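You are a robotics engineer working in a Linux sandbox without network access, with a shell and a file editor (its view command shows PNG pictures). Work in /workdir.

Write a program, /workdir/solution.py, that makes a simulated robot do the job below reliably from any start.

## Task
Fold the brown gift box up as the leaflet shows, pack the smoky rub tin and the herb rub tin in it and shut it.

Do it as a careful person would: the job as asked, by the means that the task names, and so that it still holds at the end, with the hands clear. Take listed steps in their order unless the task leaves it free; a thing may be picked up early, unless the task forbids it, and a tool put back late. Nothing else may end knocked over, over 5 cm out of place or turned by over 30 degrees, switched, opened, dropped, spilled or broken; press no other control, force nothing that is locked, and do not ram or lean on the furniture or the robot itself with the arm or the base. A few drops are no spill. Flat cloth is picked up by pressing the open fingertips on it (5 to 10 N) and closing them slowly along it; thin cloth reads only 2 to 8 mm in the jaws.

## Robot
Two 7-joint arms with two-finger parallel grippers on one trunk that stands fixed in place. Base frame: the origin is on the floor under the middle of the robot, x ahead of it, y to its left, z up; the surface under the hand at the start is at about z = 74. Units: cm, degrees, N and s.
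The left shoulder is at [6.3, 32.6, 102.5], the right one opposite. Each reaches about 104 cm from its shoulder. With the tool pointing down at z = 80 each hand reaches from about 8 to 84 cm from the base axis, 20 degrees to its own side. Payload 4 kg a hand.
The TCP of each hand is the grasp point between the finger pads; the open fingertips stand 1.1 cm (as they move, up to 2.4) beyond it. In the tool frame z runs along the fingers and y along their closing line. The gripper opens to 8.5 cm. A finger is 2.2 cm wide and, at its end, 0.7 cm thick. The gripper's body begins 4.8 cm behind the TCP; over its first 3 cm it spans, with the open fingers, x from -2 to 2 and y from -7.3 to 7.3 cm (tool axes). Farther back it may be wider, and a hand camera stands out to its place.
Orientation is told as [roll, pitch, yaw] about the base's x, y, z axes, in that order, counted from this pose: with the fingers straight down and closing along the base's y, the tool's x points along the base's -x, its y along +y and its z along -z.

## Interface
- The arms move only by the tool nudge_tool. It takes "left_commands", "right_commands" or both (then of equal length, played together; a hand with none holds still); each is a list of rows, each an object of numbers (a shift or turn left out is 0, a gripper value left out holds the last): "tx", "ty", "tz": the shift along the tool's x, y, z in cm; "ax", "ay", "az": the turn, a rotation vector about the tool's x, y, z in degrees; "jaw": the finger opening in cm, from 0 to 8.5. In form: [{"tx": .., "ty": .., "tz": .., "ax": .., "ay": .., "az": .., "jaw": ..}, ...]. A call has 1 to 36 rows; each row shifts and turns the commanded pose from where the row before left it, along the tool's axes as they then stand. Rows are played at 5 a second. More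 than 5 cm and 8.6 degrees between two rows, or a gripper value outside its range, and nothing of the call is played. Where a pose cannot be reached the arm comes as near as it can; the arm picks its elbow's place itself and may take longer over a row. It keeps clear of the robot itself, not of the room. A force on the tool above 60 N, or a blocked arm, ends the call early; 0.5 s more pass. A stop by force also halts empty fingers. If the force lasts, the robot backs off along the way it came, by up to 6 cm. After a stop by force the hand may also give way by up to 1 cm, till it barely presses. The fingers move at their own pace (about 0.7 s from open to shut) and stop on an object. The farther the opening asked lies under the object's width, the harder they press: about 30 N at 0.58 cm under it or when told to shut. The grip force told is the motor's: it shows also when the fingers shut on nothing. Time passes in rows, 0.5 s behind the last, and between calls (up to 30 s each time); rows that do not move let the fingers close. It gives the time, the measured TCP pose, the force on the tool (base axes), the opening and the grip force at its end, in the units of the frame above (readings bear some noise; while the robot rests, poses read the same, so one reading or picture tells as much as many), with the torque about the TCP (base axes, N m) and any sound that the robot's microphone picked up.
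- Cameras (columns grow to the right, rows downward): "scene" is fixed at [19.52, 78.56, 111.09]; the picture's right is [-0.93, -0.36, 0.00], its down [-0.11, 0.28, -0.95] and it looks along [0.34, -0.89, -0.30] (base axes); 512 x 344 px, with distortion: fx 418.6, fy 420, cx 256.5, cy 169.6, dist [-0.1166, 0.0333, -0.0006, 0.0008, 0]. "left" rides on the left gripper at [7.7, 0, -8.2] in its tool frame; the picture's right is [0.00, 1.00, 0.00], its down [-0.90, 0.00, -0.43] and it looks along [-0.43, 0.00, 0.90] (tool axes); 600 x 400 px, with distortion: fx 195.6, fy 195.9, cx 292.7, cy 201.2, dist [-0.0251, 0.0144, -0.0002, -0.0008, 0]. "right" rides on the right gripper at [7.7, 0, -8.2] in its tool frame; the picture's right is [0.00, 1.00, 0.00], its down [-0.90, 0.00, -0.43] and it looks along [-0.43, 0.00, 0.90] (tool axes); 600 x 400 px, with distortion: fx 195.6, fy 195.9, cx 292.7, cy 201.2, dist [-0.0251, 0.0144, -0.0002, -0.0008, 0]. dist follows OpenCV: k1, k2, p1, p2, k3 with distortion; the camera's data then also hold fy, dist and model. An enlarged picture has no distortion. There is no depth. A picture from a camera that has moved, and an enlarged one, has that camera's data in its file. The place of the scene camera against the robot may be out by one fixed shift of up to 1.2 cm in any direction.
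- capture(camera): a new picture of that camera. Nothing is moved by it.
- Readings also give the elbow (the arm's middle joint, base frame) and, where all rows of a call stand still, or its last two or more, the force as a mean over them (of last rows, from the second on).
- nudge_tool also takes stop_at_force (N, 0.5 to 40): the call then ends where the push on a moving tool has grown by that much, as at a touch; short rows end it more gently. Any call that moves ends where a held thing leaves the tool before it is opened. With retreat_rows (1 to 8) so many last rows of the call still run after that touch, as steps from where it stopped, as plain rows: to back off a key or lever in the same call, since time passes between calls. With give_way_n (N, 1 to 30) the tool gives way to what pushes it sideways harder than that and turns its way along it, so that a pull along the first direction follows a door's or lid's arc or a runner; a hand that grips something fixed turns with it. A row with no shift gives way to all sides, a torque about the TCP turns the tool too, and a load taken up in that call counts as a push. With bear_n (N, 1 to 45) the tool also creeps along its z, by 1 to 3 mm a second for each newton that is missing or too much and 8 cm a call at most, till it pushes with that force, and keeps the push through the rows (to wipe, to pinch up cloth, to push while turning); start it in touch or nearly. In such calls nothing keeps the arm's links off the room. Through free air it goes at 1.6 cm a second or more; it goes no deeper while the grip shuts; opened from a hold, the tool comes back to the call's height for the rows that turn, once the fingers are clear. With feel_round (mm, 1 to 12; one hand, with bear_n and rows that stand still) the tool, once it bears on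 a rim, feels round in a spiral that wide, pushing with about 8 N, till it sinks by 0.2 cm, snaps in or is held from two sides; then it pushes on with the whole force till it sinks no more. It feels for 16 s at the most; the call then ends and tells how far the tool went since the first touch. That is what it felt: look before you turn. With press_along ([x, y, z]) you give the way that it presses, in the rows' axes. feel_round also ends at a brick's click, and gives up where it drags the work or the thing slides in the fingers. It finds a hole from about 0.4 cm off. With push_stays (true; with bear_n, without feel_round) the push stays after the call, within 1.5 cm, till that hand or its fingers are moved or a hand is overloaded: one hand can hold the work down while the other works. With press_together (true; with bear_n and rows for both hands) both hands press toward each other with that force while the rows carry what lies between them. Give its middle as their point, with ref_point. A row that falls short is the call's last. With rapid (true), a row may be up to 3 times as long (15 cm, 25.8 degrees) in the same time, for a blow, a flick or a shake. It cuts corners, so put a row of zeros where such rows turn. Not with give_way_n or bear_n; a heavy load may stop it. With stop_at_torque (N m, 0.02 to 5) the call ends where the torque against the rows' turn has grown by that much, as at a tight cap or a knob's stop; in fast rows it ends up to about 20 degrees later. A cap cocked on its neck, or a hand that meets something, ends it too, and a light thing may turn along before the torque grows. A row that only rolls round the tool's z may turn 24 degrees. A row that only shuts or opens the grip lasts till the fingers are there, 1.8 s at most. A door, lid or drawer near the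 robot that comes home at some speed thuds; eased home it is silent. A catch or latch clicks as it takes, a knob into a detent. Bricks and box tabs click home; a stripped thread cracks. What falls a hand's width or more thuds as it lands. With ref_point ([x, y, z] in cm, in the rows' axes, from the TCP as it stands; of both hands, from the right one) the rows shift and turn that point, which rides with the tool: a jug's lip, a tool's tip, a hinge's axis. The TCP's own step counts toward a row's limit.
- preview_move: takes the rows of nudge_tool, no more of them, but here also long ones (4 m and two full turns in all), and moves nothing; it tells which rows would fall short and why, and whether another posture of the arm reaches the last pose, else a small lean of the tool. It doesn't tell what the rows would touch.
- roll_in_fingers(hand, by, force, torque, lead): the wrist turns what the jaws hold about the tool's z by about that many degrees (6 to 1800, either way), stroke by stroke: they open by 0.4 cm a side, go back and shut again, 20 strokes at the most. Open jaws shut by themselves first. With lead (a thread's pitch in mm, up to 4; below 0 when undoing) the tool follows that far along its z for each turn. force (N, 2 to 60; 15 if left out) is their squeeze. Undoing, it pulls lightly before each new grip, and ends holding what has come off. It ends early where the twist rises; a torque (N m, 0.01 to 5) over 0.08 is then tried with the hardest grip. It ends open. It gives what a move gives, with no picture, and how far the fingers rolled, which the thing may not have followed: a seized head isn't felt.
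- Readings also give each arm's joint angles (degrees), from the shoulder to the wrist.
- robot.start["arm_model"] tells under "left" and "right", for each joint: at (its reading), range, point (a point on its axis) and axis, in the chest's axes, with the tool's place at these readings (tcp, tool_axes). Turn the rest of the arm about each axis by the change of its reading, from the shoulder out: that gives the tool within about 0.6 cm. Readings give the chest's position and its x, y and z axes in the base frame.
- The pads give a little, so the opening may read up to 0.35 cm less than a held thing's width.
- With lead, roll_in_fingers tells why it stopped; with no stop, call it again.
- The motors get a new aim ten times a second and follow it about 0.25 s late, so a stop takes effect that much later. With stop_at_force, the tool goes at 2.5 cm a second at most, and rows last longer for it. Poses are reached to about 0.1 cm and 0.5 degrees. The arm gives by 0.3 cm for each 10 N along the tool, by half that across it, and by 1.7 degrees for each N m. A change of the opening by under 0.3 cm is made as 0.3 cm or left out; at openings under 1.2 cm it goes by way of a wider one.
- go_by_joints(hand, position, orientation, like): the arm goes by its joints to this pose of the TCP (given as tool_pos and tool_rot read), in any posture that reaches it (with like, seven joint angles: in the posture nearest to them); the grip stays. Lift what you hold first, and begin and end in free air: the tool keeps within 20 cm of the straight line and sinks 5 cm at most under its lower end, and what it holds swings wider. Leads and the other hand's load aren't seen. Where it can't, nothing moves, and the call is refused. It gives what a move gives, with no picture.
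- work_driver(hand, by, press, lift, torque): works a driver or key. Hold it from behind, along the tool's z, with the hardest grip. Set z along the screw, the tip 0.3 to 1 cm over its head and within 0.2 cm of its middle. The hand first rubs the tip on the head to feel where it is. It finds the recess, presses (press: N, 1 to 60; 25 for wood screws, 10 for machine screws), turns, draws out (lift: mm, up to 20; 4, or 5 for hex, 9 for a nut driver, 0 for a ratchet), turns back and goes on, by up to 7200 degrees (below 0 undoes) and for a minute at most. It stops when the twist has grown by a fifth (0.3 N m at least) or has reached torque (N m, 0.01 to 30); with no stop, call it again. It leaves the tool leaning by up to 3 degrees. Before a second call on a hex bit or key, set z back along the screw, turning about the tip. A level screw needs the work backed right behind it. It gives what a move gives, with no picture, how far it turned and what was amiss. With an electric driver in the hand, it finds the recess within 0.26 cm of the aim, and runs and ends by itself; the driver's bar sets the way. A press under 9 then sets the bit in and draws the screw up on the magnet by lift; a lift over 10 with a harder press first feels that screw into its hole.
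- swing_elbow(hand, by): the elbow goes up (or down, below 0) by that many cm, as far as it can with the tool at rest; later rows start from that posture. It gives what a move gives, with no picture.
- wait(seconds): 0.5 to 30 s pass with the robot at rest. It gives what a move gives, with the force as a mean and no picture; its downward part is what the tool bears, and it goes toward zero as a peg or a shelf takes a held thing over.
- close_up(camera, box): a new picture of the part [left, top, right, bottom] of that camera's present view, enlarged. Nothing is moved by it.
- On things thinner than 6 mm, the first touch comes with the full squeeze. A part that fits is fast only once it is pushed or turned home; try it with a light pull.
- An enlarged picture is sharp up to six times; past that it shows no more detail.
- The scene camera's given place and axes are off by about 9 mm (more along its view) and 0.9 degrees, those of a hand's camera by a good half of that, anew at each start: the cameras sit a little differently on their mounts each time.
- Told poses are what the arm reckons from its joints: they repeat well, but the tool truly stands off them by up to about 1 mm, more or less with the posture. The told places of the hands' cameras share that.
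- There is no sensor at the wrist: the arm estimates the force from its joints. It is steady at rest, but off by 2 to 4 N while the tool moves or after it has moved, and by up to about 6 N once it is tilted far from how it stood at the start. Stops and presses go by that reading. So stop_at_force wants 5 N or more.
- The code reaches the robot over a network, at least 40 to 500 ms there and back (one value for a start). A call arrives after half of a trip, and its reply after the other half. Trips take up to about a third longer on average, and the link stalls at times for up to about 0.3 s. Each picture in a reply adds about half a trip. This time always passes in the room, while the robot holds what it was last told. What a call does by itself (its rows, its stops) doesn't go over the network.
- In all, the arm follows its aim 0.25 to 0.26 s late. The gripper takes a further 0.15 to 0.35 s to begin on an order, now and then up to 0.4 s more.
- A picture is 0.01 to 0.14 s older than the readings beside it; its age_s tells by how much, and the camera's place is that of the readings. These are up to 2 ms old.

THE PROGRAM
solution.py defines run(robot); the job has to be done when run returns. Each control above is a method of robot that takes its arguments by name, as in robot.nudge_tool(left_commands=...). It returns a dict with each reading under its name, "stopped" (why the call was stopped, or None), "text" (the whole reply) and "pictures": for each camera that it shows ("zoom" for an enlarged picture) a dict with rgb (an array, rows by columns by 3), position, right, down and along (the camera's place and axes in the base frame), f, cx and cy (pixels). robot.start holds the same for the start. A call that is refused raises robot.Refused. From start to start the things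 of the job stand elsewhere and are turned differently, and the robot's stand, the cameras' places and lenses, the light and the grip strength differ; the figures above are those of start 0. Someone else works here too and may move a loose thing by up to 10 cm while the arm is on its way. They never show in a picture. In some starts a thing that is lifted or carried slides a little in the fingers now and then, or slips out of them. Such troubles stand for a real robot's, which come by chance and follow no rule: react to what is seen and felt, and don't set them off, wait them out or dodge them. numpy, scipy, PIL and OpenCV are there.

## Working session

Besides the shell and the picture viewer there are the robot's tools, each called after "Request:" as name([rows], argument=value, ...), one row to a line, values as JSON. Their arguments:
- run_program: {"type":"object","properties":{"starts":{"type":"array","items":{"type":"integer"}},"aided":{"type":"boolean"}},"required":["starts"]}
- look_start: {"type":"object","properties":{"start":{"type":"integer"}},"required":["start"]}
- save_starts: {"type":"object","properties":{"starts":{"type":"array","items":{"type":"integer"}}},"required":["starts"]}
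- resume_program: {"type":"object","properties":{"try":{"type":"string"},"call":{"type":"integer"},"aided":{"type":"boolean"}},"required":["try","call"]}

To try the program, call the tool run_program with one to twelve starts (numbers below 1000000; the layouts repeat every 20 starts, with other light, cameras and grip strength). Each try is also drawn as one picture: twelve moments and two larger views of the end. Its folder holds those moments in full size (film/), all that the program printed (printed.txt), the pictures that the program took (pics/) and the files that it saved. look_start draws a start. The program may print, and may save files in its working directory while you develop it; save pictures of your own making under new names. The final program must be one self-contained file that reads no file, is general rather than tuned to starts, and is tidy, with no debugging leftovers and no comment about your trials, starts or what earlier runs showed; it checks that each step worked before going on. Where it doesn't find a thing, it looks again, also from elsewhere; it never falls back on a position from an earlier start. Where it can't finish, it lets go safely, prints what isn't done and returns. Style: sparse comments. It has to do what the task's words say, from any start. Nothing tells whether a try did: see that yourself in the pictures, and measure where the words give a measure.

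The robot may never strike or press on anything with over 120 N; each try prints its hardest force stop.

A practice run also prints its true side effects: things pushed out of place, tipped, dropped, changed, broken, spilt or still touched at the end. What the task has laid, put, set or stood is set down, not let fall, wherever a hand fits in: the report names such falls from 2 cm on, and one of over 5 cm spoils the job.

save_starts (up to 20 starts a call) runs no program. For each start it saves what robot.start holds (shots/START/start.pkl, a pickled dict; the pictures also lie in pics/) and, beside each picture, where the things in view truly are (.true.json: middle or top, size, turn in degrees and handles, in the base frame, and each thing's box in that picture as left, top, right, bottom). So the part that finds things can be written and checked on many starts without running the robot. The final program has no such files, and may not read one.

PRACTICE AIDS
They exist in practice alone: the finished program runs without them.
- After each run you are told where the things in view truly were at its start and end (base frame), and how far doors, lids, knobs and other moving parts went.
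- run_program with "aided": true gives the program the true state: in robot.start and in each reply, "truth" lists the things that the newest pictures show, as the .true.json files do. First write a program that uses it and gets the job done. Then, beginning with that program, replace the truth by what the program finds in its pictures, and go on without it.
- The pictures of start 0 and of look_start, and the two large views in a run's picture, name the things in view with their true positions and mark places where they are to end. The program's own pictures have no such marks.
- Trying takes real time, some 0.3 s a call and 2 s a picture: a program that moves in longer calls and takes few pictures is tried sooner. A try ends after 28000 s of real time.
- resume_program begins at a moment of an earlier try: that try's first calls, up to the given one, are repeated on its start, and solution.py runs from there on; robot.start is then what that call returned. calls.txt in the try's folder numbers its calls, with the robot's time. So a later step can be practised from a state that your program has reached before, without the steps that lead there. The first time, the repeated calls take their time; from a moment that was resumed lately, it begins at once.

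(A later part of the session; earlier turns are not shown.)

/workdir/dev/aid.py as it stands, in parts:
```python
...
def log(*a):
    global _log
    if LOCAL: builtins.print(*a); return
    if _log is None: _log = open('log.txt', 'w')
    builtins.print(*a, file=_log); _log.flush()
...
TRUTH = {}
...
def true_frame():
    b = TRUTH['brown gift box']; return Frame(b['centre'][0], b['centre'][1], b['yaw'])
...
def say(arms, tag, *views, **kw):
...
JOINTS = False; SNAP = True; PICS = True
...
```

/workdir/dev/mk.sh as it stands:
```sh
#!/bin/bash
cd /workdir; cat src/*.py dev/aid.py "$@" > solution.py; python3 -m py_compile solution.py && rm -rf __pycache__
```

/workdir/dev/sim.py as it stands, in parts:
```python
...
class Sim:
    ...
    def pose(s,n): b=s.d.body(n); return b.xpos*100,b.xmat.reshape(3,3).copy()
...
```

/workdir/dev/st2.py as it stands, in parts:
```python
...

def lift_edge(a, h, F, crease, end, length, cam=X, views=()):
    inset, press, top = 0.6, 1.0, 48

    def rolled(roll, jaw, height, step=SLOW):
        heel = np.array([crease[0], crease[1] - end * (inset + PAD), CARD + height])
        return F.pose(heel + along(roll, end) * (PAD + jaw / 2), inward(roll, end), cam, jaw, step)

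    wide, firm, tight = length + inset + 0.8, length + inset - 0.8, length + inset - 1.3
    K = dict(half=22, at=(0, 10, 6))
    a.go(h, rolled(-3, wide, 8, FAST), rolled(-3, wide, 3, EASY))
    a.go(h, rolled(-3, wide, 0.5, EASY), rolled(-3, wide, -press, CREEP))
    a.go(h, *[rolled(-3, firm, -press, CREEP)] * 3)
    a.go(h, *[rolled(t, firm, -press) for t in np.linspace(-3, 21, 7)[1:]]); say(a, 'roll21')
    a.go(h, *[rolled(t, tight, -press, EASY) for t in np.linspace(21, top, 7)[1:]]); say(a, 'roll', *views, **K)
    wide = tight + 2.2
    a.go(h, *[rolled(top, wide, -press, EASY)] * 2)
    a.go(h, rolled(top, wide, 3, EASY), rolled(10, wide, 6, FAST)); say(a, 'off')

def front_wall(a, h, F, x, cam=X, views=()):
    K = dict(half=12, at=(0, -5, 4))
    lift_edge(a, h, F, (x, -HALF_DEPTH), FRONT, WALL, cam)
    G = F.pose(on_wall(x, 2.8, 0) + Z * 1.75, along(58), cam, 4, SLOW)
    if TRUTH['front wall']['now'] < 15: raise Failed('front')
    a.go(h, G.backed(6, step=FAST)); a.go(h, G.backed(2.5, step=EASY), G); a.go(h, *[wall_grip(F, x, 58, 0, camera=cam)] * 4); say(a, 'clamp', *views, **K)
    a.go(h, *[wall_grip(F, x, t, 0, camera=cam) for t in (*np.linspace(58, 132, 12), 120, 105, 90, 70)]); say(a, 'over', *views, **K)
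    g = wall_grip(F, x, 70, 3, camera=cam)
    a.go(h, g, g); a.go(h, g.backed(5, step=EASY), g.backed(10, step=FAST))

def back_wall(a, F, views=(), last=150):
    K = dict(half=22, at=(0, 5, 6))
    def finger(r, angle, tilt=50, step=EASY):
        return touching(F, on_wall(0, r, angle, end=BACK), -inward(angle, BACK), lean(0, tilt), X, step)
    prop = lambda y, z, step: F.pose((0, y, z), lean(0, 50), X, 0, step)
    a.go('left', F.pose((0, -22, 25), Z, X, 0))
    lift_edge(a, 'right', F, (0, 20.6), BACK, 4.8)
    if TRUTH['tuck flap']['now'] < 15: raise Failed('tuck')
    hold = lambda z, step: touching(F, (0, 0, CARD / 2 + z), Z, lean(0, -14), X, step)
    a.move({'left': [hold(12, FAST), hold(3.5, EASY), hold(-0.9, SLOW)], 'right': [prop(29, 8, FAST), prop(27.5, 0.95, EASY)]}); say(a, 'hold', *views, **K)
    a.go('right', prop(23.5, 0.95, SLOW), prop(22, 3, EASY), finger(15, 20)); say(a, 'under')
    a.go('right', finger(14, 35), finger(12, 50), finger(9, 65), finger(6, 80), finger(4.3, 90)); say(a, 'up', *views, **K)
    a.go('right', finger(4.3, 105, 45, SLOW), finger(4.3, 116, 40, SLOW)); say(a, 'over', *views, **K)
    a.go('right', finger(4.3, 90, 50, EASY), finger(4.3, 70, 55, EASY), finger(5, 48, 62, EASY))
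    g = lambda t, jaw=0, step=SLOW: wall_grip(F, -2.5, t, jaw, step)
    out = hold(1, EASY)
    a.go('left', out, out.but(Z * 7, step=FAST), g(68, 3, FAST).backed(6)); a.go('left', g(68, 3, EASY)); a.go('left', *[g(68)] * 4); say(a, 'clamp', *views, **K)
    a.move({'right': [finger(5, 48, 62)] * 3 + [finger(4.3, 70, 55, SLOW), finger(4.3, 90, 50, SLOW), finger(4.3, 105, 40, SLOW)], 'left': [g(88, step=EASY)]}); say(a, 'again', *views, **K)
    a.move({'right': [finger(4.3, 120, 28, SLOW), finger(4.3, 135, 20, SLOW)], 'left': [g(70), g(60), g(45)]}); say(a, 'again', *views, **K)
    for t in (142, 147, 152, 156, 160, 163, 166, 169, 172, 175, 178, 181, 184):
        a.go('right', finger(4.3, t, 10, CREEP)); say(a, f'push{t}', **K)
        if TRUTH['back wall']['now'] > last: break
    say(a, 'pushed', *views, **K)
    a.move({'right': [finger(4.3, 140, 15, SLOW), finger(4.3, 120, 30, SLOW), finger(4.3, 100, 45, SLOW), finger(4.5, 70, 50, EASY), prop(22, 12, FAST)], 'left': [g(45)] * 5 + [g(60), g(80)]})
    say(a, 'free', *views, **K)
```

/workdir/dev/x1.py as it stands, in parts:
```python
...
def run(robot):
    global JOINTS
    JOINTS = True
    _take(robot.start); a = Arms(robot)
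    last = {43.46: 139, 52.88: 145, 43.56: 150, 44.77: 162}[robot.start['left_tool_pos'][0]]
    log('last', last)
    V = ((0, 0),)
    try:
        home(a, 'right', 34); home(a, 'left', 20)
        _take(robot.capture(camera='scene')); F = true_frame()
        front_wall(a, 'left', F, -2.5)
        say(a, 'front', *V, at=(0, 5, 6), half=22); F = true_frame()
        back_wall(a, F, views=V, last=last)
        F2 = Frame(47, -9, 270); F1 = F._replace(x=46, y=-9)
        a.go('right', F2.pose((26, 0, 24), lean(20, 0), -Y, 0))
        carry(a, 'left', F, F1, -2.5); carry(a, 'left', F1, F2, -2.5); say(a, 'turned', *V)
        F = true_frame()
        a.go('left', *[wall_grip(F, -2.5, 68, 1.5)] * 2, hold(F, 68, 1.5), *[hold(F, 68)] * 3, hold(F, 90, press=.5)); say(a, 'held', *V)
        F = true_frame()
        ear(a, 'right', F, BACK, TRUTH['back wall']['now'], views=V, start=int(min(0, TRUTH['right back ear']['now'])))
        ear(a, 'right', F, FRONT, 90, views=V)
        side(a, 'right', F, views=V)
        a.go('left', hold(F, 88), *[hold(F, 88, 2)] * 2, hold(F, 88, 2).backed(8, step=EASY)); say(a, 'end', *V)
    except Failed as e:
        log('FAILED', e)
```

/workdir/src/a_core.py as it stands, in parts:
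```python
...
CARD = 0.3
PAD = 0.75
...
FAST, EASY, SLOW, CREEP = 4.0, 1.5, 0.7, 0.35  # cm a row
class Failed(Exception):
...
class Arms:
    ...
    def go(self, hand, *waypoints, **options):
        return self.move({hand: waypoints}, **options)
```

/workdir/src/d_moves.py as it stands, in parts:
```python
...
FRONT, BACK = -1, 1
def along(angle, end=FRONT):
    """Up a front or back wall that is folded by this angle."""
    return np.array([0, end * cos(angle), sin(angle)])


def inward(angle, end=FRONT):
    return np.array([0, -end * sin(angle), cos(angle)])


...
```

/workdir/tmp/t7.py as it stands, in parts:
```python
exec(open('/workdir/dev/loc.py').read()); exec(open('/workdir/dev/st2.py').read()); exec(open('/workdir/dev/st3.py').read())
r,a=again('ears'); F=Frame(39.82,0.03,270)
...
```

Request:
run_program(starts=[9,29,49,69], aided=true)

```text
start 9: the program ran to its end; ended at 33 s after 11 calls; force stops 0; side effects: none; picture: runs/021_start9/film.png
truly, at the start (base frame, cm): brown gift box middle [43.1, -1.8, 74.1], turned 179.0 degrees; smoky rub tin middle [55.9, 13.4, 75.2], turned 132.0 degrees; brown gift box inside top [43.1, -2.2, 74.3], turned 179.0 degrees; herb rub tin middle [40.1, -45.0, 75.2], turned -117.0 degrees; brown gift box front wall middle [43.2, 6.0, 74.1], turned to 0.0 degrees (shut 90.0, open 0.0); brown gift box tuck flap middle [42.6, -24.8, 74.1], turned to -0.0 degrees (shut 90.0, open 0.0); brown gift box left front ear middle [53.5, 5.7, 74.1], turned to -0.0 degrees (shut 90.0, open 0.0); brown gift box right front ear middle [33.0, 6.1, 74.1], turned to -0.0 degrees (shut 90.0, open 0.0); brown gift box left lid wing middle [52.0, -17.7, 74.1], turned to 0.0 degrees (shut 90.0,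 open 0.0); brown gift box lid middle [42.8, -17.5, 74.1], turned to -0.0 degrees (shut 90.0, open 0.0); brown gift box left outer wall middle [54.2, -2.1, 74.1], turned to -0.0 degrees (shut 90.0, open 0.0); brown gift box right outer wall middle [32.0, -1.6, 74.1], turned to -0.0 degrees (shut 90.0, open 0.0); brown gift box left wall top middle [57.3, -2.1, 74.1], turned to -0.0 degrees (shut 90.0, open 0.0); brown gift box right wall top middle [28.9, -1.6, 74.1], turned to -0.0 degrees (shut 90.0, open 0.0); brown gift box left inner wall middle [60.3, -2.2, 74.1], turned to -0.0 degrees (shut 90.0, open 0.0); brown gift box right inner wall middle [25.9, -1.5, 74.1], turned to -0.0 degrees (shut 90.0, open 0.0)
truly, at the end (base frame, cm): brown gift box middle [43.1, -2.7, 74.2], turned 179.0 degrees; smoky rub tin middle [55.9, 13.4, 75.2], turned 132.0 degrees; brown gift box inside top [43.1, -3.1, 74.3], turned 179.0 degrees; herb rub tin middle [40.1, -45.0, 75.2], turned -117.0 degrees; brown gift box front wall middle [43.2, 5.2, 74.4], turned to 4.5 degrees (shut 90.0, open 0.0); brown gift box left front ear middle [53.5, 4.8, 74.4], turned to 0.0 degrees (shut 90.0, open 0.0); brown gift box left outer wall middle [54.2, -2.9, 74.2], turned to 0.2 degrees (shut 90.0, open 0.0); brown gift box right front ear middle [33.0, 5.3, 74.4], turned to 0.1 degrees (shut 90.0, open 0.0); brown gift box left wall top middle [57.2, -3.0, 74.2], turned to -0.0 degrees (shut 90.0, open 0.0); brown gift box right outer wall middle [32.0, -2.4, 74.2], turned to 0.1 degrees (shut 90.0, open 0.0); brown gift box back wall middle [42.9, -10.6, 74.2], turned to -0.0 degrees (shut 90.0, open 0.0); brown gift box left inner wall middle [60.2, -3.1, 74.2], turned to 0.0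 degrees (shut 90.0, open 0.0); brown gift box left back ear middle [53.1, -10.7, 74.2], turned to 0.0 degrees (shut 90.0, open 0.0); brown gift box right wall top middle [28.9, -2.4, 74.2], turned to -0.0 degrees (shut 90.0, open 0.0); brown gift box right back ear middle [32.7, -10.2, 74.2], turned to 0.2 degrees (shut 90.0, open 0.0); brown gift box right inner wall middle [25.9, -2.3, 74.2], turned to -0.0 degrees (shut 90.0, open 0.0)
truly, parts that move: brown gift box front wall turns from 90 (shut) to 0 (open) degrees: 0 at the start, 0 to 21.4 on the way, 4.5 at the end; brown gift box tuck flap turns from 90 (shut) to 0 (open) degrees: -0 at the start, -0 to -0 on the way, -0 at the end; brown gift box left front ear turns from 90 (shut) to 0 (open) degrees: -0 at the start, -0 to -0 on the way, 0 at the end; brown gift box right front ear turns from 90 (shut) to 0 (open) degrees: -0 at the start, -0 to 0.1 on the way, 0.1 at the end; brown gift box left lid wing turns from 90 (shut) to 0 (open) degrees: 0 at the start, 0 to 0 on the way, 0 at the end; brown gift box lid turns from 90 (shut) to 0 (open) degrees: -0 at the start, -0 to -0 on the way, -0 at the end; brown gift box left outer wall turns from 90 (shut) to 0 (open) degrees: -0 at the start, -0 to 0.5 on the way, 0.2 at the end; brown gift box right outer wall turns from 90 (shut) to 0 (open) degrees: -0 at the start, -0 to 0.3 on the way, 0.1 at the end

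start 29: the program ran to its end; ended at 22 s after 11 calls; force stops 0; side effects: none; picture: runs/021_start29/film.png
truly, at the start (base frame, cm): brown gift box middle [43.1, -1.8, 74.1], turned 179.0 degrees; smoky rub tin middle [55.9, 13.4, 75.2], turned 132.0 degrees; brown gift box inside top [43.1, -2.2, 74.3], turned 179.0 degrees; herb rub tin middle [40.1, -45.0, 75.2], turned -117.0 degrees; brown gift box left front ear middle [53.5, 5.7, 74.1], turned to -0.0 degrees (shut 90.0, open 0.0); brown gift box front wall middle [43.2, 6.0, 74.1], turned to 0.0 degrees (shut 90.0, open 0.0); brown gift box left outer wall middle [54.2, -2.1, 74.1], turned to -0.0 degrees (shut 90.0, open 0.0); brown gift box left wall top middle [57.3, -2.1, 74.1], turned to -0.0 degrees (shut 90.0, open 0.0); brown gift box left inner wall middle [60.3, -2.2, 74.1], turned to -0.0 degrees (shut 90.0, open 0.0); brown gift box right front ear middle [33.0, 6.1, 74.1], turned to -0.0 degrees (shut 90.0, open 0.0); brown gift box left back ear middle [53.2, -9.8, 74.1], turned to 0.0 degrees (shut 90.0, open 0.0); brown gift box tuck flap middle [42.6, -24.8, 74.1], turned to -0.0 degrees (shut 90.0, open 0.0); brown gift box back wall middle [42.9, -9.8, 74.1], turned to -0.0 degrees (shut 90.0, open 0.0); brown gift box right outer wall middle [32.0, -1.6, 74.1], turned to -0.0 degrees (shut 90.0, open 0.0); brown gift box lid middle [42.8, -17.5, 74.1], turned to -0.0 degrees (shut 90.0, open 0.0); brown gift box left lid wing middle [52.0, -17.7, 74.1], turned to 0.0 degrees (shut 90.0, open 0.0)
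truly, at the end (base frame, cm): brown gift box middle [43.2, -2.7, 74.2], turned 179.0 degrees; smoky rub tin middle [55.9, 13.4, 75.2], turned 132.0 degrees; brown gift box inside top [43.2, -3.1, 74.3], turned 179.0 degrees; herb rub tin middle [40.1, -45.0, 75.2], turned -117.0 degrees; brown gift box front wall middle [43.4, 5.2, 74.3], turned to 3.5 degrees (shut 90.0, open 0.0); brown gift box left front ear middle [53.6, 4.8, 74.3], turned to 0.4 degrees (shut 90.0, open 0.0); brown gift box left outer wall middle [54.3, -3.0, 74.2], turned to 0.3 degrees (shut 90.0, open 0.0); brown gift box right front ear middle [33.1, 5.3, 74.3], turned to 0.0 degrees (shut 90.0, open 0.0); brown gift box left wall top middle [57.4, -3.1, 74.2], turned to -0.0 degrees (shut 90.0, open 0.0); brown gift box right outer wall middle [32.1, -2.4, 74.2], turned to 0.1 degrees (shut 90.0, open 0.0); brown gift box back wall middle [43.0, -10.6, 74.2], turned to -0.0 degrees (shut 90.0, open 0.0); brown gift box left inner wall middle [60.4, -3.1, 74.2], turned to -0.0 degrees (shut 90.0, open 0.0); brown gift box left back ear middle [53.2, -10.7, 74.2], turned to 0.0 degrees (shut 90.0, open 0.0); brown gift box right wall top middle [29.0, -2.3, 74.2], turned to -0.0 degrees (shut 90.0, open 0.0); brown gift box right back ear middle [32.7, -10.2, 74.2], turned to 0.0 degrees (shut 90.0, open 0.0); brown gift box right inner wall middle [26.0, -2.2, 74.2], turned to -0.0 degrees (shut 90.0, open 0.0)
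truly, parts that move: brown gift box left front ear turns from 90 (shut) to 0 (open) degrees: -0 at the start, -0 to 0.4 on the way, 0.4 at the end; brown gift box front wall turns from 90 (shut) to 0 (open) degrees: 0 at the start, 0 to 20.2 on the way, 3.5 at the end; brown gift box left outer wall turns from 90 (shut) to 0 (open) degrees: -0 at the start, -0 to 0.8 on the way, 0.3 at the end; brown gift box left wall top turns from 90 (shut) to 0 (open) degrees: -0 at the start, -0 to -0 on the way, -0 at the end; brown gift box left inner wall turns from 90 (shut) to 0 (open) degrees: -0 at the start, -0 to -0 on the way, -0 at the end; brown gift box right front ear turns from 90 (shut) to 0 (open) degrees: -0 at the start, -0 to -0 on the way, 0 at the end; brown gift box left back ear turns from 90 (shut) to 0 (open) degrees: 0 at the start, 0 to 0 on the way, 0 at the end; brown gift box tuck flap turns from 90 (shut) to 0 (open) degrees: -0 at the start, -0 to -0 on the way, -0 at the end

start 49: the program ran to its end; ended at 20 s after 11 calls; force stops 0; side effects: none; picture: runs/021_start49/film.png
truly, at the start (base frame, cm): brown gift box middle [43.1, -1.8, 74.1], turned 179.0 degrees; smoky rub tin middle [55.9, 13.4, 75.2], turned 132.0 degrees; brown gift box inside top [43.1, -2.2, 74.3], turned 179.0 degrees; herb rub tin middle [40.1, -45.0, 75.2], turned -117.0 degrees; brown gift box tuck flap middle [42.6, -24.8, 74.1], turned to -0.0 degrees (shut 90.0, open 0.0); brown gift box left lid wing middle [52.0, -17.7, 74.1], turned to 0.0 degrees (shut 90.0, open 0.0); brown gift box lid middle [42.8, -17.5, 74.1], turned to -0.0 degrees (shut 90.0, open 0.0); brown gift box front wall middle [43.2, 6.0, 74.1], turned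 to 0.0 degrees (shut 90.0, open 0.0); brown gift box left front ear middle [53.5, 5.7, 74.1], turned to -0.0 degrees (shut 90.0, open 0.0); brown gift box right front ear middle [33.0, 6.1, 74.1], turned to -0.0 degrees (shut 90.0, open 0.0); brown gift box left back ear middle [53.2, -9.8, 74.1], turned to 0.0 degrees (shut 90.0, open 0.0); brown gift box right lid wing middle [33.6, -17.4, 74.1], turned to 0.0 degrees (shut 90.0, open 0.0); brown gift box back wall middle [42.9, -9.8, 74.1], turned to -0.0 degrees (shut 90.0, open 0.0); gift box leaflet middle [85.0, -22.5, 87.3], turned -95.0 degrees; brown gift box left outer wall middle [54.2, -2.1, 74.1], turned to -0.0 degrees (shut 90.0, open 0.0); brown gift box right outer wall middle [32.0, -1.6, 74.1], turned to -0.0 degrees (shut 90.0, open 0.0)
truly, at the end (base frame, cm): brown gift box middle [43.1, -2.2, 74.2], turned 179.0 degrees; smoky rub tin middle [55.9, 13.4, 75.2], turned 132.0 degrees; brown gift box inside top [43.1, -2.6, 74.3], turned 179.0 degrees; herb rub tin middle [40.1, -45.0, 75.2], turned -117.0 degrees; brown gift box front wall middle [43.3, 5.6, 74.3], turned to 3.6 degrees (shut 90.0, open 0.0); brown gift box left front ear middle [53.5, 5.3, 74.3], turned to 0.1 degrees (shut 90.0, open 0.0); brown gift box left outer wall middle [54.2, -2.5, 74.2], turned to 0.1 degrees (shut 90.0, open 0.0); brown gift box right front ear middle [33.0, 5.7, 74.3], turned to 0.0 degrees (shut 90.0, open 0.0); brown gift box left wall top middle [57.3, -2.5, 74.2], turned to -0.0 degrees (shut 90.0, open 0.0); brown gift box right outer wall middle [32.0, -2.0, 74.2], turned to 0.1 degrees (shut 90.0, open 0.0); brown gift box back wall middle [43.0, -10.2, 74.2], turned to -0.0 degrees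 (shut 90.0, open 0.0); brown gift box left inner wall middle [60.3, -2.6, 74.2], turned to -0.0 degrees (shut 90.0, open 0.0); brown gift box left back ear middle [53.2, -10.2, 74.2], turned to 0.1 degrees (shut 90.0, open 0.0); brown gift box right wall top middle [28.9, -2.0, 74.2], turned to -0.0 degrees (shut 90.0, open 0.0); brown gift box right back ear middle [32.7, -9.8, 74.2], turned to 0.1 degrees (shut 90.0, open 0.0); brown gift box right inner wall middle [25.9, -1.9, 74.2], turned to -0.0 degrees (shut 90.0, open 0.0)
truly, parts that move: brown gift box tuck flap turns from 90 (shut) to 0 (open) degrees: -0 at the start, -0 to -0 on the way, -0 at the end; brown gift box left lid wing turns from 90 (shut) to 0 (open) degrees: 0 at the start, 0 to 0 on the way, 0 at the end; brown gift box lid turns from 90 (shut) to 0 (open) degrees: -0 at the start, -0 to -0 on the way, -0 at the end; brown gift box front wall turns from 90 (shut) to 0 (open) degrees: 0 at the start, 0 to 3.6 on the way, 3.6 at the end; brown gift box left front ear turns from 90 (shut) to 0 (open) degrees: -0 at the start, -0 to 0.1 on the way, 0.1 at the end; brown gift box right front ear turns from 90 (shut) to 0 (open) degrees: -0 at the start, -0 to -0 on the way, 0 at the end; brown gift box left back ear turns from 90 (shut) to 0 (open) degrees: 0 at the start, 0 to 0.1 on the way, 0.1 at the end; brown gift box right lid wing turns from 90 (shut) to 0 (open) degrees: 0 at the start, 0 to 0 on the way, 0 at the end

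start 69: the program ran to its end; ended at 33 s after 11 calls; force stops 0; side effects: none; picture: runs/021_start69/film.png
truly, at the start (base frame, cm): brown gift box middle [43.1, -1.8, 74.1], turned 179.0 degrees; smoky rub tin middle [55.9, 13.4, 75.2], turned 132.0 degrees; brown gift box inside top [43.1, -2.2, 74.3], turned 179.0 degrees; herb rub tin middle [40.1, -45.0, 75.2], turned -117.0 degrees; brown gift box front wall middle [43.2, 6.0, 74.1], turned to 0.0 degrees (shut 90.0, open 0.0); brown gift box left front ear middle [53.5, 5.7, 74.1], turned to -0.0 degrees (shut 90.0, open 0.0); brown gift box tuck flap middle [42.6, -24.8, 74.1], turned to -0.0 degrees (shut 90.0, open 0.0); brown gift box right front ear middle [33.0, 6.1, 74.1], turned to -0.0 degrees (shut 90.0, open 0.0); brown gift box left outer wall middle [54.2, -2.1, 74.1], turned to -0.0 degrees (shut 90.0, open 0.0); brown gift box left lid wing middle [52.0, -17.7, 74.1], turned to 0.0 degrees (shut 90.0, open 0.0); brown gift box right outer wall middle [32.0, -1.6, 74.1], turned to -0.0 degrees (shut 90.0, open 0.0); brown gift box left wall top middle [57.3, -2.1, 74.1], turned to -0.0 degrees (shut 90.0, open 0.0); brown gift box lid middle [42.8, -17.5, 74.1], turned to -0.0 degrees (shut 90.0, open 0.0); brown gift box right wall top middle [28.9, -1.6, 74.1], turned to -0.0 degrees (shut 90.0, open 0.0); brown gift box left inner wall middle [60.3, -2.2, 74.1], turned to -0.0 degrees (shut 90.0, open 0.0); brown gift box back wall middle [42.9, -9.8, 74.1], turned to -0.0 degrees (shut 90.0, open 0.0)
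truly, at the end (base frame, cm): brown gift box middle [43.2, -2.7, 74.2], turned 179.0 degrees; smoky rub tin middle [55.9, 13.4, 75.2], turned 132.0 degrees; brown gift box inside top [43.1, -3.1, 74.3], turned 179.0 degrees; herb rub tin middle [40.1, -45.0, 75.2], turned -117.0 degrees; brown gift box front wall middle [43.3, 5.1, 74.3], turned to 4.2 degrees (shut 90.0, open 0.0); brown gift box left front ear middle [53.6, 4.8, 74.4], turned to 0.4 degrees (shut 90.0, open 0.0); brown gift box left outer wall middle [54.3, -3.0, 74.2], turned to 0.2 degrees (shut 90.0, open 0.0); brown gift box right front ear middle [33.1, 5.3, 74.4], turned to 0.2 degrees (shut 90.0, open 0.0); brown gift box left wall top middle [57.3, -3.0, 74.2], turned to -0.0 degrees (shut 90.0, open 0.0); brown gift box right outer wall middle [32.1, -2.5, 74.2], turned to 0.0 degrees (shut 90.0, open 0.0); brown gift box back wall middle [43.0, -10.6, 74.2], turned to -0.0 degrees (shut 90.0, open 0.0); brown gift box left inner wall middle [60.3, -3.1, 74.2], turned to -0.0 degrees (shut 90.0, open 0.0); brown gift box left back ear middle [53.2, -10.7, 74.2], turned to 0.0 degrees (shut 90.0, open 0.0); brown gift box right wall top middle [29.0, -2.4, 74.2], turned to -0.0 degrees (shut 90.0, open 0.0); brown gift box right back ear middle [32.7, -10.2, 74.2], turned to 0.1 degrees (shut 90.0, open 0.0); brown gift box right inner wall middle [26.0, -2.3, 74.2], turned to -0.0 degrees (shut 90.0, open 0.0)
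truly, parts that move: brown gift box front wall turns from 90 (shut) to 0 (open) degrees: 0 at the start, 0 to 21.4 on the way, 4.2 at the end; brown gift box left front ear turns from 90 (shut) to 0 (open) degrees: -0 at the start, -0 to 0.4 on the way, 0.4 at the end; brown gift box tuck flap turns from 90 (shut) to 0 (open) degrees: -0 at the start, -0 to -0 on the way, -0 at the end; brown gift box right front ear turns from 90 (shut) to 0 (open) degrees: -0 at the start, -0 to 0.3 on the way, 0.2 at the end; brown gift box left outer wall turns from 90 (shut) to 0 (open) degrees: -0 at the start, -0 to 0.2 on the way, 0.2 at the end; brown gift box left lid wing turns from 90 (shut) to 0 (open) degrees: 0 at the start, 0 to 0 on the way, 0 at the end; brown gift box right outer wall turns from 90 (shut) to 0 (open) degrees: -0 at the start, -0 to 0.3 on the way, 0 at the end; brown gift box left wall top turns from 90 (shut) to 0 (open) degrees: -0 at the start, -0 to -0 on the way, -0 at the end
```

```bash
cd /workdir; for s in 9 29 49 69; do echo == $s; cat runs/021_start$s/log.txt | cut -c1-150; done; cat runs/021_start9/calls.txt; ls runs/021_start9 runs/021_start9/film
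```

```text
== 9
last 139
roll21 t26.5 FW=21 box[43.2, -2.4, 74.1] 178.0 t0 L:F[-2  6 11] w5.66 e0.6 q[ 34  55 -20  82  34  66 113] R:F[1 0 0] w8.51 e0.0 q[-36  24 -50  90  19 
  STOP stopped in row 3 (left hand): the held thing left the tool; the commanded pose is now the 
roll t29.5 FW=4 box[43.1, -2.4, 74.1] 179.0 t0 L:F[1 2 7] w5.02 e0.2 q[ 49  73 -12  51  37 100 116] R:F[1 0 0] w8.51 e0.0 q[-36  24 -50  90  19  74 16
off t33.3 FW=4 box[43.1, -2.7, 74.2] 179.0 t0 L:F[0 0 1] w7.07 e0.1 q[ 24  45 -26  90  30  59 120] R:F[2 0 0] w8.51 e0.0 q[-36  24 -50  90  19  74 163
FAILED front
== 29
last 145
roll21 t14.2 FW=20 box[43.2, -2.8, 74.1] 179.0 t0 L:F[ 2  4 10] w5.54 e0.6 q[ 33  55 -21  82  34  66 113] R:F[0 0 2] w8.51 e0.0 q[-36  24 -50  90  19 
  STOP stopped in row 3 (left hand): the held thing left the tool; the commanded pose is now the 
roll t17.7 FW=4 box[43.1, -2.6, 74.1] 178.0 t0 L:F[-1  0  2] w4.88 e0.2 q[ 49  73 -13  51  37 100 116] R:F[0 0 2] w8.51 e0.0 q[-36  24 -50  90  19  75
off t21.6 FW=4 box[43.2, -2.7, 74.2] 179.0 t0 L:F[ 0  1 -1] w7.0 e0.1 q[ 24  44 -26  90  30  60 119] R:F[0 0 2] w8.51 e0.0 q[-36  24 -50  90  19  75 1
FAILED front
== 49
last 150
  STOP stopped in row 6 (left hand): the held thing left the tool; the commanded pose is now the 
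roll21 t14.0 FW=4 box[43.1, -2.0, 74.2] 179.0 t0 L:F[ 0 -3  5] w5.4 e0.3 q[ 33  56 -22  81  35  66 112] R:F[ 0  1 -2] w8.53 e0.1 q[-36  24 -50  90  19
roll t15.8 FW=4 box[43.1, -2.1, 74.1] 179.0 t0 L:F[2 2 4] w4.91 e0.1 q[ 49  73 -13  51  38 100 115] R:F[ 0  1 -2] w8.53 e0.1 q[-36  24 -50  90  19  75
off t19.6 FW=4 box[43.1, -2.2, 74.2] 179.0 t0 L:F[ 0 -1  1] w6.99 e0.1 q[ 23  45 -27  90  30  60 119] R:F[ 0  1 -1] w8.53 e0.1 q[-36  24 -50  90  19  
FAILED front
== 69
last 162
roll21 t26.1 FW=21 box[43.2, -2.5, 74.1] 178.0 t0 L:F[-2  4 12] w5.55 e0.7 q[ 33  55 -22  81  35  67 112] R:F[-2  2  2] w8.51 e0.0 q[-35  24 -48  90  
  STOP stopped in row 3 (left hand): the held thing left the tool; the commanded pose is now the 
roll t28.9 FW=4 box[43.1, -2.5, 74.1] 179.0 t0 L:F[-2  0  5] w4.83 e0.1 q[ 49  73 -14  51  37 100 115] R:F[-2  2  1] w8.51 e0.0 q[-35  24 -48  90  18 
off t32.5 FW=4 box[43.2, -2.7, 74.2] 179.0 t0 L:F[-1  0  0] w7.03 e0.1 q[ 23  45 -27  90  30  60 119] R:F[-2  2  1] w8.51 e0.0 q[-35  24 -48  90  18  
FAILED front
1 16.6 s go_by_joints
2 17.9 s go_by_joints
3 17.9 s capture
4 20.6 s nudge_tool
5 23.1 s nudge_tool
6 24.7 s nudge_tool
7 26.5 s nudge_tool
8 28.1 s nudge_tool
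9 29.5 s nudge_tool
10 31.0 s nudge_tool
11 33.3 s nudge_tool
runs/021_start9:
calls.txt
film
film.png
log.txt
pics
printed.txt
solution.py

runs/021_start9/film:
00_0s.png
01_0s.png
02_17s.png
03_17s.png
04_18s.png
05_18s.png
06_23s.png
07_23s.png
08_29s.png
09_29s.png
10_33s.png
11_33s.png
```

```bash
cd /workdir; grep -l -i "roll" dev/e*.py dev/st1.py; cat dev/e4.py | head -70; for r in 010 011 012 013 014 015; do echo == $r; head -c 1200 runs/${r}_start17/log.txt; done
```

```text
dev/st1.py
def run(robot):
    b = Bot(robot); t0=time.time()
    b.take(robot.capture(camera='right')); b.say(ang(b))
    b.cmd['left']=(b.cmd['left'][0]-[0,0,1.2],b.cmd['left'][1])
    X=Box(*b.boxframe()); th=70
    up=np.array([0,-cd(th),sd(th)]); n=np.array([0,sd(th),cd(th)]); ex=np.array([1.,0,0]); o=np.array([8,-5.15,.15])
    def E(a,c,h=2.2,jaw=7):   # pad of the inner finger at a along the wall, c in front of it
        return X.pose(o+ex*a+n*c+up*h,-up,n,jaw=jaw,off=(0,jaw/2,0))
    p,R=b.cmd['right']
    b.go('right',(p+[-4,0,0],R),(p+[-4,-6,8],R),E(3.6,-2.2,9,6),E(3.6,-2.2,2.2,6)); sayh(b,'right','ear')
    b.go('right',E(3.6,1.5,2.2,6),E(2,3.0,2.2,6),E(.5,3.2,2.2,6),E(-1.2,3.2,2.2,6),step=1); sayh(b,'right','a')
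    b.go('right',E(-3,2.8,2.2,5),step=1); sayh(b,'right','b')
    for w in (2.5,1.6,1.0,.5,0):
        b.play(right=b.path('right',[E(-3,w-.15,2.2,w)],step=.5)+[E(-3,w-.15,2.2,w)]*3); sayh(b,'right',w); print(b.last['right_grip_width'],b.last['right_grasp_force'])
    b.zoom('scene',X.c+X.B@[6,-6,3],7)
    b.play(right=[E(-3,0,2.2,3)]*2)
    b.go('right',E(-3,4,2.2,6),E(-3,4,9,6),step=1); sayh(b,'right','free')
    b.zoom('scene',X.c+X.B@[6,-6,3],7)
    print(time.time()-t0)
== 010
press t 5.9 l [43.63, 4.99, 75.68] [0.0, 34.8, 1.8] F[-5.6, 6.1, 25.8] w8.56 r [51.07, -18.43, 97.75] [0.0, -0.1, 0.0] F[-1.0, -0.4, -2.1] w8.52 
arc t 15.3 r [34.89, 2.13, 80.48] [0.0, -0.2, 1.9] F [-4.6, 5.7, 25.5] [-0.4, 0.3, -0.9]  box[43.9, 5.0, 74.1] -88.0 tilt0 
rel t 18.3 r [29.69, 1.88, 78.1] [0.5, -40.1, 1.3] F [-4.0, 5.4, 25.5] [-1.2, -0.2, -1.4]  box[43.9, 5.0, 74.1] -88.0 tilt0 
== 011
down t 5.9 r [36.09, 1.76, 75.93] [2.6, -0.1, -87.9] F [0.2, 0.9, -0.3] [-3.1, -4.3, 18.7]  box[43.9, 5.0, 74.1] -88.0 tilt0 
sq t 7.6 r [36.18, 1.84, 76.11] [2.6, 0.0, -87.8] F [0.1, 1.1, -0.3] [-8.2, -4.4, 18.9]  box[43.9, 5.1, 74.1] -88.0 tilt0 
5.72 11.2
5 t 9.0 r [36.67, 1.94, 76.42] [-4.3, 0.2, -87.9] F [0.5, 1.4, 0.1] [-4.2, -1.0, 13.6] FW=7 box[44.2, 5.1, 74.1] -89.0 tilt0 
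5.64 8.4
STOPPED stopped in row 4 (right hand): the held thing left the tool; the comma
20 t 11.0 r [37.65, 1.88, 76.78] [-19.1, 0.3, -87.9] F [1.2, 1.3, 0.8] [-0.9, 0.9, -0.2]  box[44.0, 5.0, 74.2] -89.0 tilt0 
5.48 0.0
off t 14.3 r [35.69, 1.65, 83.84] [-0.2, 0.1, -88.0] F [1.9, 1.0, 0.5] [-0.6, -1.3, -1.1]  box[43.8, 4.9, 74.2] -89.0 tilt0 
down t 18.3 r [35.93, 1.84, 75.89] [2.6, 0.1, -88.9] F [1.9, 1.1, 0.6] [-5.9, -5.2, 23.7]  box[43.8, 4.9, 74.1] -89.0 tilt0 
sq t 20.5 r [36.27, 2.01, 76.19] [2.5, 0.2, -88.8] F [1.7, 1.0, 0.7] [-10.5, -3.5, 25.6] RFE=1 FW=1 box[44.3, 5.0, 74.2] -89.0 tilt0 
5.24 17.1
5 t 21.9 r [36.89, 2.1, 76.53] [-3.9, 0.4, -88.9] F [2.0, 1.4, 0.4] [-6.0, -1.6, 21.2] ROW=1 RFE=1 LOW=1 FW=8 box[44.8, 5.1, 74.2] -89.0 tilt0 
5.08 12.8
20 t 24.0 r [37.64, 2.09, 77.14] [-19.0, 0.5, == 012
== 013
rolled t 12.0 r [61.29, -1.39, 77.57] [36.0, 1.2, -177.8] F [-2.1, 0.3, -0.4] [3.3, -1.9, 10.8] RLW=39 box[44.1, 5.8, 74.2] -88.0 tilt0 
off t 16.2 r [60.94, -6.3, 84.4] [-9.0, 0.4, -178.1] F [-2.3, 0.4, -0.8] [0.1, -0.8, -0.5] RLW=14 box[43.8, 5.3, 74.2] -88.0 tilt0 
150 t 28.0 r [60.76, -0.72, 78.39] [0.3, 8.9, -87.9] F [-0.8, -0.4, 1.3] [-0.2, -0.2, -0.4] RLW=12 box[43.1, 6.0, 74.2] -85.0 tilt0 
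1.2 t 29.1 r [60.66, -0.19, 78.12] [0.3, 8.9, -87.9] F [-0.8, -0.5, 1.2] [-0.5, -0.4, 0.0] RLW=12 box[43.1, 6.0, 74.2] -85.0 tilt0 
0.6 t 30.3 r [60.72, -0.07, 77.47] [0.3, 8.9, -87.9] F [-1.0, -0.5, 1.0] [-1.4, 0.4, -1.7] RLW=12 box[43.1, 6.0, 74.2] -85.0 tilt0 
0.1 t 32.1 r [60.73, 0.07, 77.04] [0.3, 8.9, -88.0] F [-0.9, -0.5, 1.5] [-1.0, -0.2, 0.5] RLW=11 box[43.1, 6.0, 74.2] -85.0 tilt0 
-0.5 t 33.2 r [60.78, 0.11, 76.81] [0.4, 8.8, -88.0] F [-1.1, -0.6, 1.2] [-1.5, -1.3, 5.6]  box[43.1, 6.0, 74.2] -85.0 tilt0 
back t 36.7 r [60.96, -6.81, 76.6] [0.4, 48.7, -87.9] F [-0.5, -0.6, 0.9] [1.2, 1.8, 0.8] RLW=9 box[43.1, 6.0, 74.2] -86.0 tilt0 
STOPPED stopped in row 18 (right hand): the held thing left the tool; the comm
rolled t 49.8 r [37.07, 2.12, 76.99] [-15.4, 9.0, -85.9] F [-0.6, 1.== 014
FW=73 box[44.5, 4.7, 74.1] -89.0 tilt0 t 71.5 l [47.14, 4.83, 75.69] [0.1, 34.7, 0.8] F[-7.4, 4.0, 27.0] w8.56 r [35.82, 1.98, 78.87] [0.1, -40.1, 0.8] F[-1.4, 0.1, -0.5] w0.0 
free t 73.5 r [33.87, 1.98, 77.69] [0.1, -40.1, 0.8] F [-7.1, 4.0, 27.0] [-2.0, -0.4, -2.1] FW=70 box[44.5, 4.7, 74.1] -89.0 tilt0 
135 t 75.9 r [40.11, 2.1, 78.99] [-0.2, -21.9, 1.2] F [-7.3, 3.9, 26.9] [-4.2, -1.3, 0.3] FW=132 box[44.6, 4.7, 74.1] -89.0 tilt0 
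145 t 77.2 r [40.54, 2.1, 78.83] [0.1, -18.0, 1.1] F [-6.7, 3.6, 26.5] [-5.9, -2.4, 5.6] FW=138 RFE=-6 LFE=-6 box[44.6, 4.7, 74.1] -89.0 tilt0 
155 t 78.4 r [40.96, 2.11, 78.62] [-0.2, -14.2, 1.3] F [-6.5, 3.7, 26.6] [-10.5, -2.7, 10.7] FW=144 RFE=-19 LFE=-19 box[44.6, 4.7, 74.1] -89.0 tilt0 
165 t 79.7 r [41.28, 2.16, 78.31] [-0.2, -12.3, 0.9] F [-6.2, 3.5, 26.3] [-10.2, -4.7, 16.9] FW=150 RFE=-39 LFE=-39 box[44.6, 4.7, 74.1] -89.0 tilt0 
== 015
FW=73 box[44.5, 4.7, 74.1] -89.0 tilt0 t 71.5 l [47.14, 4.83, 75.69] [0.1, 34.7, 0.8] F[-7.4, 4.0, 27.0] w8.56 r [35.82, 1.98, 78.87] [0.1, -40.1, 0.8] F[-1.4, 0.1, -0.5] w0.0 
ear t 77.0 r [32.86, -7.06, 76.48] [19.2, 0.2, -89.0] F [-6.9, 3.9, 26.8] [-3.6, -0.4, 1.3] FW=70 box[44.6, 4.7, 74.1] -89.0 tilt0 
a t 79.9 r [38.2, -2.22, 78.02] [19.9, 0.2, -89.1] F [-7.0, 3.6, 26.8] [-1.3, -0.4, 0.0] FW=72 RFE=129 box[44.6, 4.7, 74.1] -89.0 tilt0 
b t 81.5 r [38.17, -0.34, 78.27] [20.0, 0.2, -89.1] F [-6.7, 3.7, 26.9] [-0.2, -0.1, -0.5] FW=66 RFE=145 box[44.6, 4.7, 74.1] -89.0 tilt0 
2.5 t 83.1 r [38.84, -0.39, 78.72] [20.1, 0.2, -89.1] F [-6.8, 3.4, 26.8] [-2.0, -0.5, -1.3] FW=68 RFE=152 box[44.6, 4.7, 74.1] -89.0 tilt0 
2.52 0.9
1.6 t 84.6 r [38.37, -0.37, 78.68] [20.1, 0.2, -89.1] F [-6.7, 3.6, 26.7] [-2.2, 0.2, -1.0] FW=68 RFE=163 box[44.6, 4.7, 74.1] -89.0 tilt0 
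1.64 0.4
1.0 t 86.2 r [38.2, -0.36, 78.57] [19.9, 0.0, -89.2] F [-6.7, 3.6, 26.9] [0.8, 1.4, -1.6] FW=70 RFE=172 box[44.6, 4.7, 74.1] -89.0 tilt0 
0.88 6.2
0.5 t 87.6 r [38.15, -0.41, 78.55] [20.5, 0.1, -89.2] F [-6.8, 3.4, 26.9] [4.2, 1.5, -1.7] FW=69 RFE=172 box[44.6, 4.7, 74.1] -89.0 tilt0 
0.88 26.8
0 t 89.1 r [38.12, -
```

```bash
cd /workdir; cat runs/011_start17/log.txt | cut -c1-200 | tail -22; sed -n '/^def run/,$p' runs/011_start17/solution.py; grep -n "def pose" -A14 dev/lib.py
```

```text
5.24 17.1
5 t 21.9 r [36.89, 2.1, 76.53] [-3.9, 0.4, -88.9] F [2.0, 1.4, 0.4] [-6.0, -1.6, 21.2] ROW=1 RFE=1 LOW=1 FW=8 box[44.8, 5.1, 74.2] -89.0 tilt0 
5.08 12.8
20 t 24.0 r [37.64, 2.09, 77.14] [-19.0, 0.5, -88.8] F [1.7, 0.7, -0.5] [-4.5, -0.2, 18.8] ROW=1 RFE=1 LOW=1 FW=22 box[44.8, 5.1, 74.1] -89.0 tilt0 
5.16 13.6
45 t 25.5 r [39.08, 2.09, 77.79] [-44.2, 0.4, -88.8] F [1.8, 1.6, -0.7] [-3.1, 0.7, 16.4] ROW=1 RFE=1 LOW=1 FW=47 box[44.8, 5.1, 74.1] -89.0 tilt0 
5.08 9.6
off t 29.2 r [35.56, 1.74, 83.8] [-0.2, 0.1, -89.2] F [0.7, 1.0, 0.4] [-0.2, 0.2, -2.8] RFE=1 FW=20 box[44.4, 4.9, 74.2] -89.0 tilt0 
press t 38.6 l [44.06, 4.85, 75.68] [0.1, 34.7, 0.8] F[-7.1, 7.8, 35.0] w8.56 r [29.38, 2.05, 86.3] [0.2, -0.1, 0.7] F[-1.4, -0.8, -1.6] w0.0 
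low t 41.2 r [30.56, 1.93, 76.54] [0.2, -40.2, 0.6] F [-7.1, 7.4, 35.0] [-1.9, -0.6, -0.9] RFE=1 FW=20 box[44.4, 4.8, 74.1] -89.0 tilt0 
60 t 44.3 r [34.66, 2.0, 78.34] [0.1, -39.7, 0.8] F [-6.8, 7.4, 34.9] [-5.2, 0.4, -4.8] RFE=1 FW=56 box[44.4, 4.8, 74.1] -89.0 tilt0 
back t 47.0 r [33.01, 1.98, 76.57] [0.1, -40.1, 0.8] F [-6.5, 7.2, 34.8] [-2.3, 0.3, -0.8] RFE=1 FW=28 box[44.4, 4.8, 74.1] -89.0 tilt0 
90 t 49.6 r [36.64, 2.06, 79.11] [0.2, -39.9, 0.8] F [-6.3, 7.0, 34.5] [-5.2, 0.2, -1.6] RFE=1 FW=87 box[44.4, 4.8, 74.1] -89.0 tilt0 
back t 52.3 r [33.38, 1.96, 76.9] [0.1, -40.1, 0.8] F [-6.4, 6.9, 34.6] [-1.2, -0.2, -1.5] RFE=1 FW=44 box[44.4, 4.8, 74.1] -89.0 tilt0 
105 t 55.0 r [37.69, 2.07, 79.02] [0.2, -39.9, 0.8] F [-5.8, 6.7, 34.4] [-5.5, -2.1, -1.2] RFE=1 FW=103 box[44.4, 4.8, 74.1] -89.0 tilt0 
back t 57.6 r [34.06, 1.98, 77.75] [0.1, -40.1, 0.8] F [-5.8, 6.5, 34.6] [-0.3, -1.1, -0.2] RFE=1 FW=52 box[44.5, 4.8, 74.1] -89.0 tilt0 
120 t 63.5 r [38.75, 2.06, 78.66] [0.1, -40.0, 0.8] F [-8.0, 5.3, 26.8] [-5.2, 1.0, -0.5] RFE=1 FW=119 box[44.5, 4.8, 74.1] -89.0 tilt0 
back t 66.2 r [34.82, 2.0, 78.37] [0.1, -40.1, 0.8] F [-7.7, 4.3, 27.2] [-0.4, -1.1, -0.6] RFE=1 FW=61 box[44.5, 4.8, 74.1] -89.0 tilt0 
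135 t 68.9 r [39.57, 2.12, 78.08] [0.1, -40.0, 0.8] F [-7.3, 4.2, 27.0] [-5.5, -1.1, -0.5] FW=134 box[44.5, 4.8, 74.1] -89.0 tilt0 
back t 71.5 r [35.82, 1.99, 78.86] [0.1, -40.1, 0.8] F [-7.4, 4.0, 27.0] [-1.4, 0.1, -0.5] FW=73 box[44.5, 4.7, 74.1] -89.0 tilt0 
wait t 82.2 r [35.84, 2.0, 78.87] [0.1, -40.1, 0.8] F [-6.9, 3.4, 27.0] [-1.1, 0.2, -0.6] FW=73 box[44.6, 4.7, 74.1] -89.0 tilt0 
185.70375728607178
def run(robot):
    b = Bot(robot); t0=time.time()
    b.take(robot.capture(camera='right'))
    def fw(): return b.truth['front wall']['now']
    # one hand: finger A on the floor next to the crease, finger B on the edge
    def onehand(squeeze,press):
        X=Box(*b.boxframe()); j=6.2
        def P(a,jaw,dz=0,j0=j):
            # pivot: outer tip edge of finger A
            R=X.B@frame((0,-sd(a),-cd(a)),(0,cd(a),-sd(a)))
            piv=X.c+X.B@np.array([3,-11.0+j0+0.75,0.3+dz])
            return (piv-R@np.array([0,jaw/2+0.75,tip_out(jaw)-.04]),R,jaw)
        b.go('right',P(-3,j,6),P(-3,j,1)); b.go('right',P(-3,j,-press),step=.3); sayh(b,'right','down')
        b.play(right=[P(-3,w,-press) for w in np.linspace(j,j-.35-squeeze,3)[1:]]+[P(-3,j-.35-squeeze,-press)]*3); sayh(b,'right','sq'); print(b.last['right_grip_width'],b.last['right_grasp_force'])
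        a0=-3
        for a in (5,20,45):
            b.play(right=[P(t,j-.35-squeeze,-press) for t in np.linspace(a0,a,5)[1:]]); sayh(b,'right',a); a0=a; print(b.last['right_grip_width'],b.last['right_grasp_force'])
            if fw()<a*.4: break
        if fw()>20: b.zoom('scene',X.c+[-6,0,4],8)
        b.play(right=[P(a0,j+1,-press)]*2); b.go('right',P(a0,j+1,3),P(0,j+1,8)); sayh(b,'right','off')
        return fw()>10
    for sq,pr in ((0.4,0.9),(1.0,1.2)):
        if onehand(sq,pr): break
    X=Box(*b.boxframe())
    R=lambda y,z,t=0: X.pose((2.6,y,z),(0,sd(t),-cd(t)),(-1,0,0),off=(-1.1,0,0))
    b.go('right',R(-14,10))
    zl=(sd(0),-sd(35),-cd(35)); 
    hold=lambda z,y=0: X.pose((0,y,z),zl,(-1,0,0),jaw=8.5,off=(-1.1,0,0))
    b.play(left=b.path('left',[hold(10),hold(1.2)]))
    b.play(left=b.path('left',[hold(-1.6)],step=.3)); b.say('press')
    if fw()<10:
      for pre in (0.7,):
        b.go('right',R(-12,6),R(-11.3,1.0))
        b.go('right',R(-11.3,0.0),step=.3); sayh(b,'right','table')
        b.go('right',R(-10.65+pre,0.0),step=.2); sayh(b,'right','push')
        r=5.5-pre; a0=0
        for a in (6,20,55):
            b.play(right=[R(-5.15-r*cd(t),r*sd(t)) for t in np.linspace(a0,a,5)[1:]]); sayh(b,'right',a); a0=a
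        b.go('right',R(-10,6),R(-12,5),step=1.5);sayh(b,'right','rel')
    if fw()<10: return
    X=Box(*b.boxframe())
    r=4.0
    A=lambda t,tl=40:R(-5.15-r*cd(t)-.15*sd(t),max(r*sd(t)-.15*cd(t),1.5),tl)
    b.go('right',R(-12,5,40),R(-11.5,1.5,40),step=1.5);sayh(b,'right','low')
    for a in (60,90,105,120,135):
        if a==120: b.play(left=b.path('left',[hold(1),hold(1,3),hold(-1.2,3)],step=.7))
        b.play(right=b.path('right',[A(t) for t in np.linspace(max(fw()-8,22),a,8)],step=1)+[A(a)]*2); sayh(b,'right',a)
        b.play(right=b.path('right',[A(t) for t in np.linspace(a,max(a-60,10),8)],step=1)+[A(max(a-60,10))]*2); sayh(b,'right','back')
    b.take(robot.wait(seconds=10)); sayh(b,'right','wait')
    b.zoom('scene',X.c+[0,0,4],11)
    print(time.time()-t0)
89:    def pose(s, tip, z=(0, 0, -1), y=(1, 0, 0), jaw=0.0, off=(0, 0, 0)):
90-        """pose that puts the point `off` (tool axes, from the middle of the tips) at `tip`"""
91-        R = s.B @ frame(z, y)
92-        return (s.c + s.B @ np.array(tip, float) - R @ (np.array([0, 0, tip_out(jaw) - 0.04]) + off), R, jaw)
93-    def local(s, p): return s.B.T @ (np.asarray(p) - s.c)
94-def sd(a): return math.sin(math.radians(a))
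95-def cd(a): return math.cos(math.radians(a))
96-def ang(b, *names):
97-    A = {''.join(w[0] for w in n.split()).upper(): t['now'] for n, t in b.truth.items() if 'now' in t}
98-    t = b.truth['brown gift box']
99-    return ' '.join(f"{n}={A[n]:.0f}" for n in A if n in names or (not names and abs(A[n]) > 0.6)) + f" box{t['centre']} {t['yaw']} tilt{t['tilt']}"
100-def sayh(b, h, tag=''):
101-    L = b.last
102-    print(tag, 't', L['t'], h[0], L[h+'_tool_pos'], L[h+'_tool_rot'], 'F', L['left_ft_force'], L['right_ft_force'], ang(b), {k:v for k,v in L.items() if 'sound' in k or 'hear' in k} or '')
103-UP=np.array([0,0,1.])
```

```bash
cd /workdir; python3 - <<'EOF'
s=open('dev/st2.py').read()
i=s.index('def lift_edge'); j=s.index('def front_wall')
s=s[:i]+'''VAR = (1.0, (1.1, 1.3, 1.5, 1.6))
def lift_edge(a, h, F, crease, end, length, cam=X, views=()):
    inset, top = 0.5, 48
    squeeze, presses = VAR
    press = lambda roll: np.interp(roll, (-3, 5, 21, 48), presses)

    def rolled(roll, jaw, height, step=SLOW):
        heel = np.array([crease[0], crease[1] - end * (inset + PAD), CARD + height])
        return F.pose(heel + along(roll, end) * (PAD + jaw / 2), inward(roll, end), cam, jaw, step)

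    wide, firm = length + inset + 0.8, length + inset - squeeze
    name = 'front wall' if end == FRONT else 'tuck flap'
    for attempt in range(3):
        F = true_frame()
        a.go(h, rolled(-3, wide, 8, FAST), rolled(-3, wide, 3, EASY))
        a.go(h, rolled(-3, wide, 0.5, EASY), rolled(-3, wide, -press(-3), CREEP))
        a.go(h, *[rolled(-3, firm, -press(-3), CREEP)] * 3); say(a, 'sq')
        for t0, t1 in ((-3, 9), (9, 21), (21, 33), (33, 48)):
            a.go(h, *[rolled(t, firm, -press(t)) for t in np.linspace(t0, t1, 4)[1:]]); say(a, f'roll{t1} g{a.reading[h + "_grasp_force"]}')
        a.go(h, rolled(top, firm, -1, EASY), *[rolled(top, firm + 2, -.6, EASY)] * 2)
        a.go(h, rolled(top, firm + 2, 3, EASY), rolled(10, firm + 2, 6, FAST)); say(a, 'off')
        if TRUTH[name]['now'] > 15: return
    raise Failed(name)

'''+s[j:]
s=s.replace("""    if TRUTH['front wall']['now'] < 15: raise Failed('front')\n""","    F = true_frame()\n")
s=s.replace("""    if TRUTH['tuck flap']['now'] < 15: raise Failed('tuck')\n""","    F = true_frame()\n")
open('dev/st2.py','w').write(s)
s=open('dev/x1.py').read()
s=s.replace("global JOINTS\n    JOINTS = True","global JOINTS, VAR")
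s=s.replace("    log('last', last)","    VAR = {139: (1.0, (1.1, 1.3, 1.5, 1.6)), 145: (1.2, (1.1, 1.2, 1.3, 1.4)), 150: (1.0, (1.1, 1.4, 1.7, 1.9)), 162: (1.3, (1.0, 1.3, 1.5, 1.6))}[last]\n    log('last', last, VAR)")
open('dev/x1.py','w').write(s)
EOF
dev/mk.sh dev/st2.py dev/st3.py dev/x1.py
```

```text
(no output)
```

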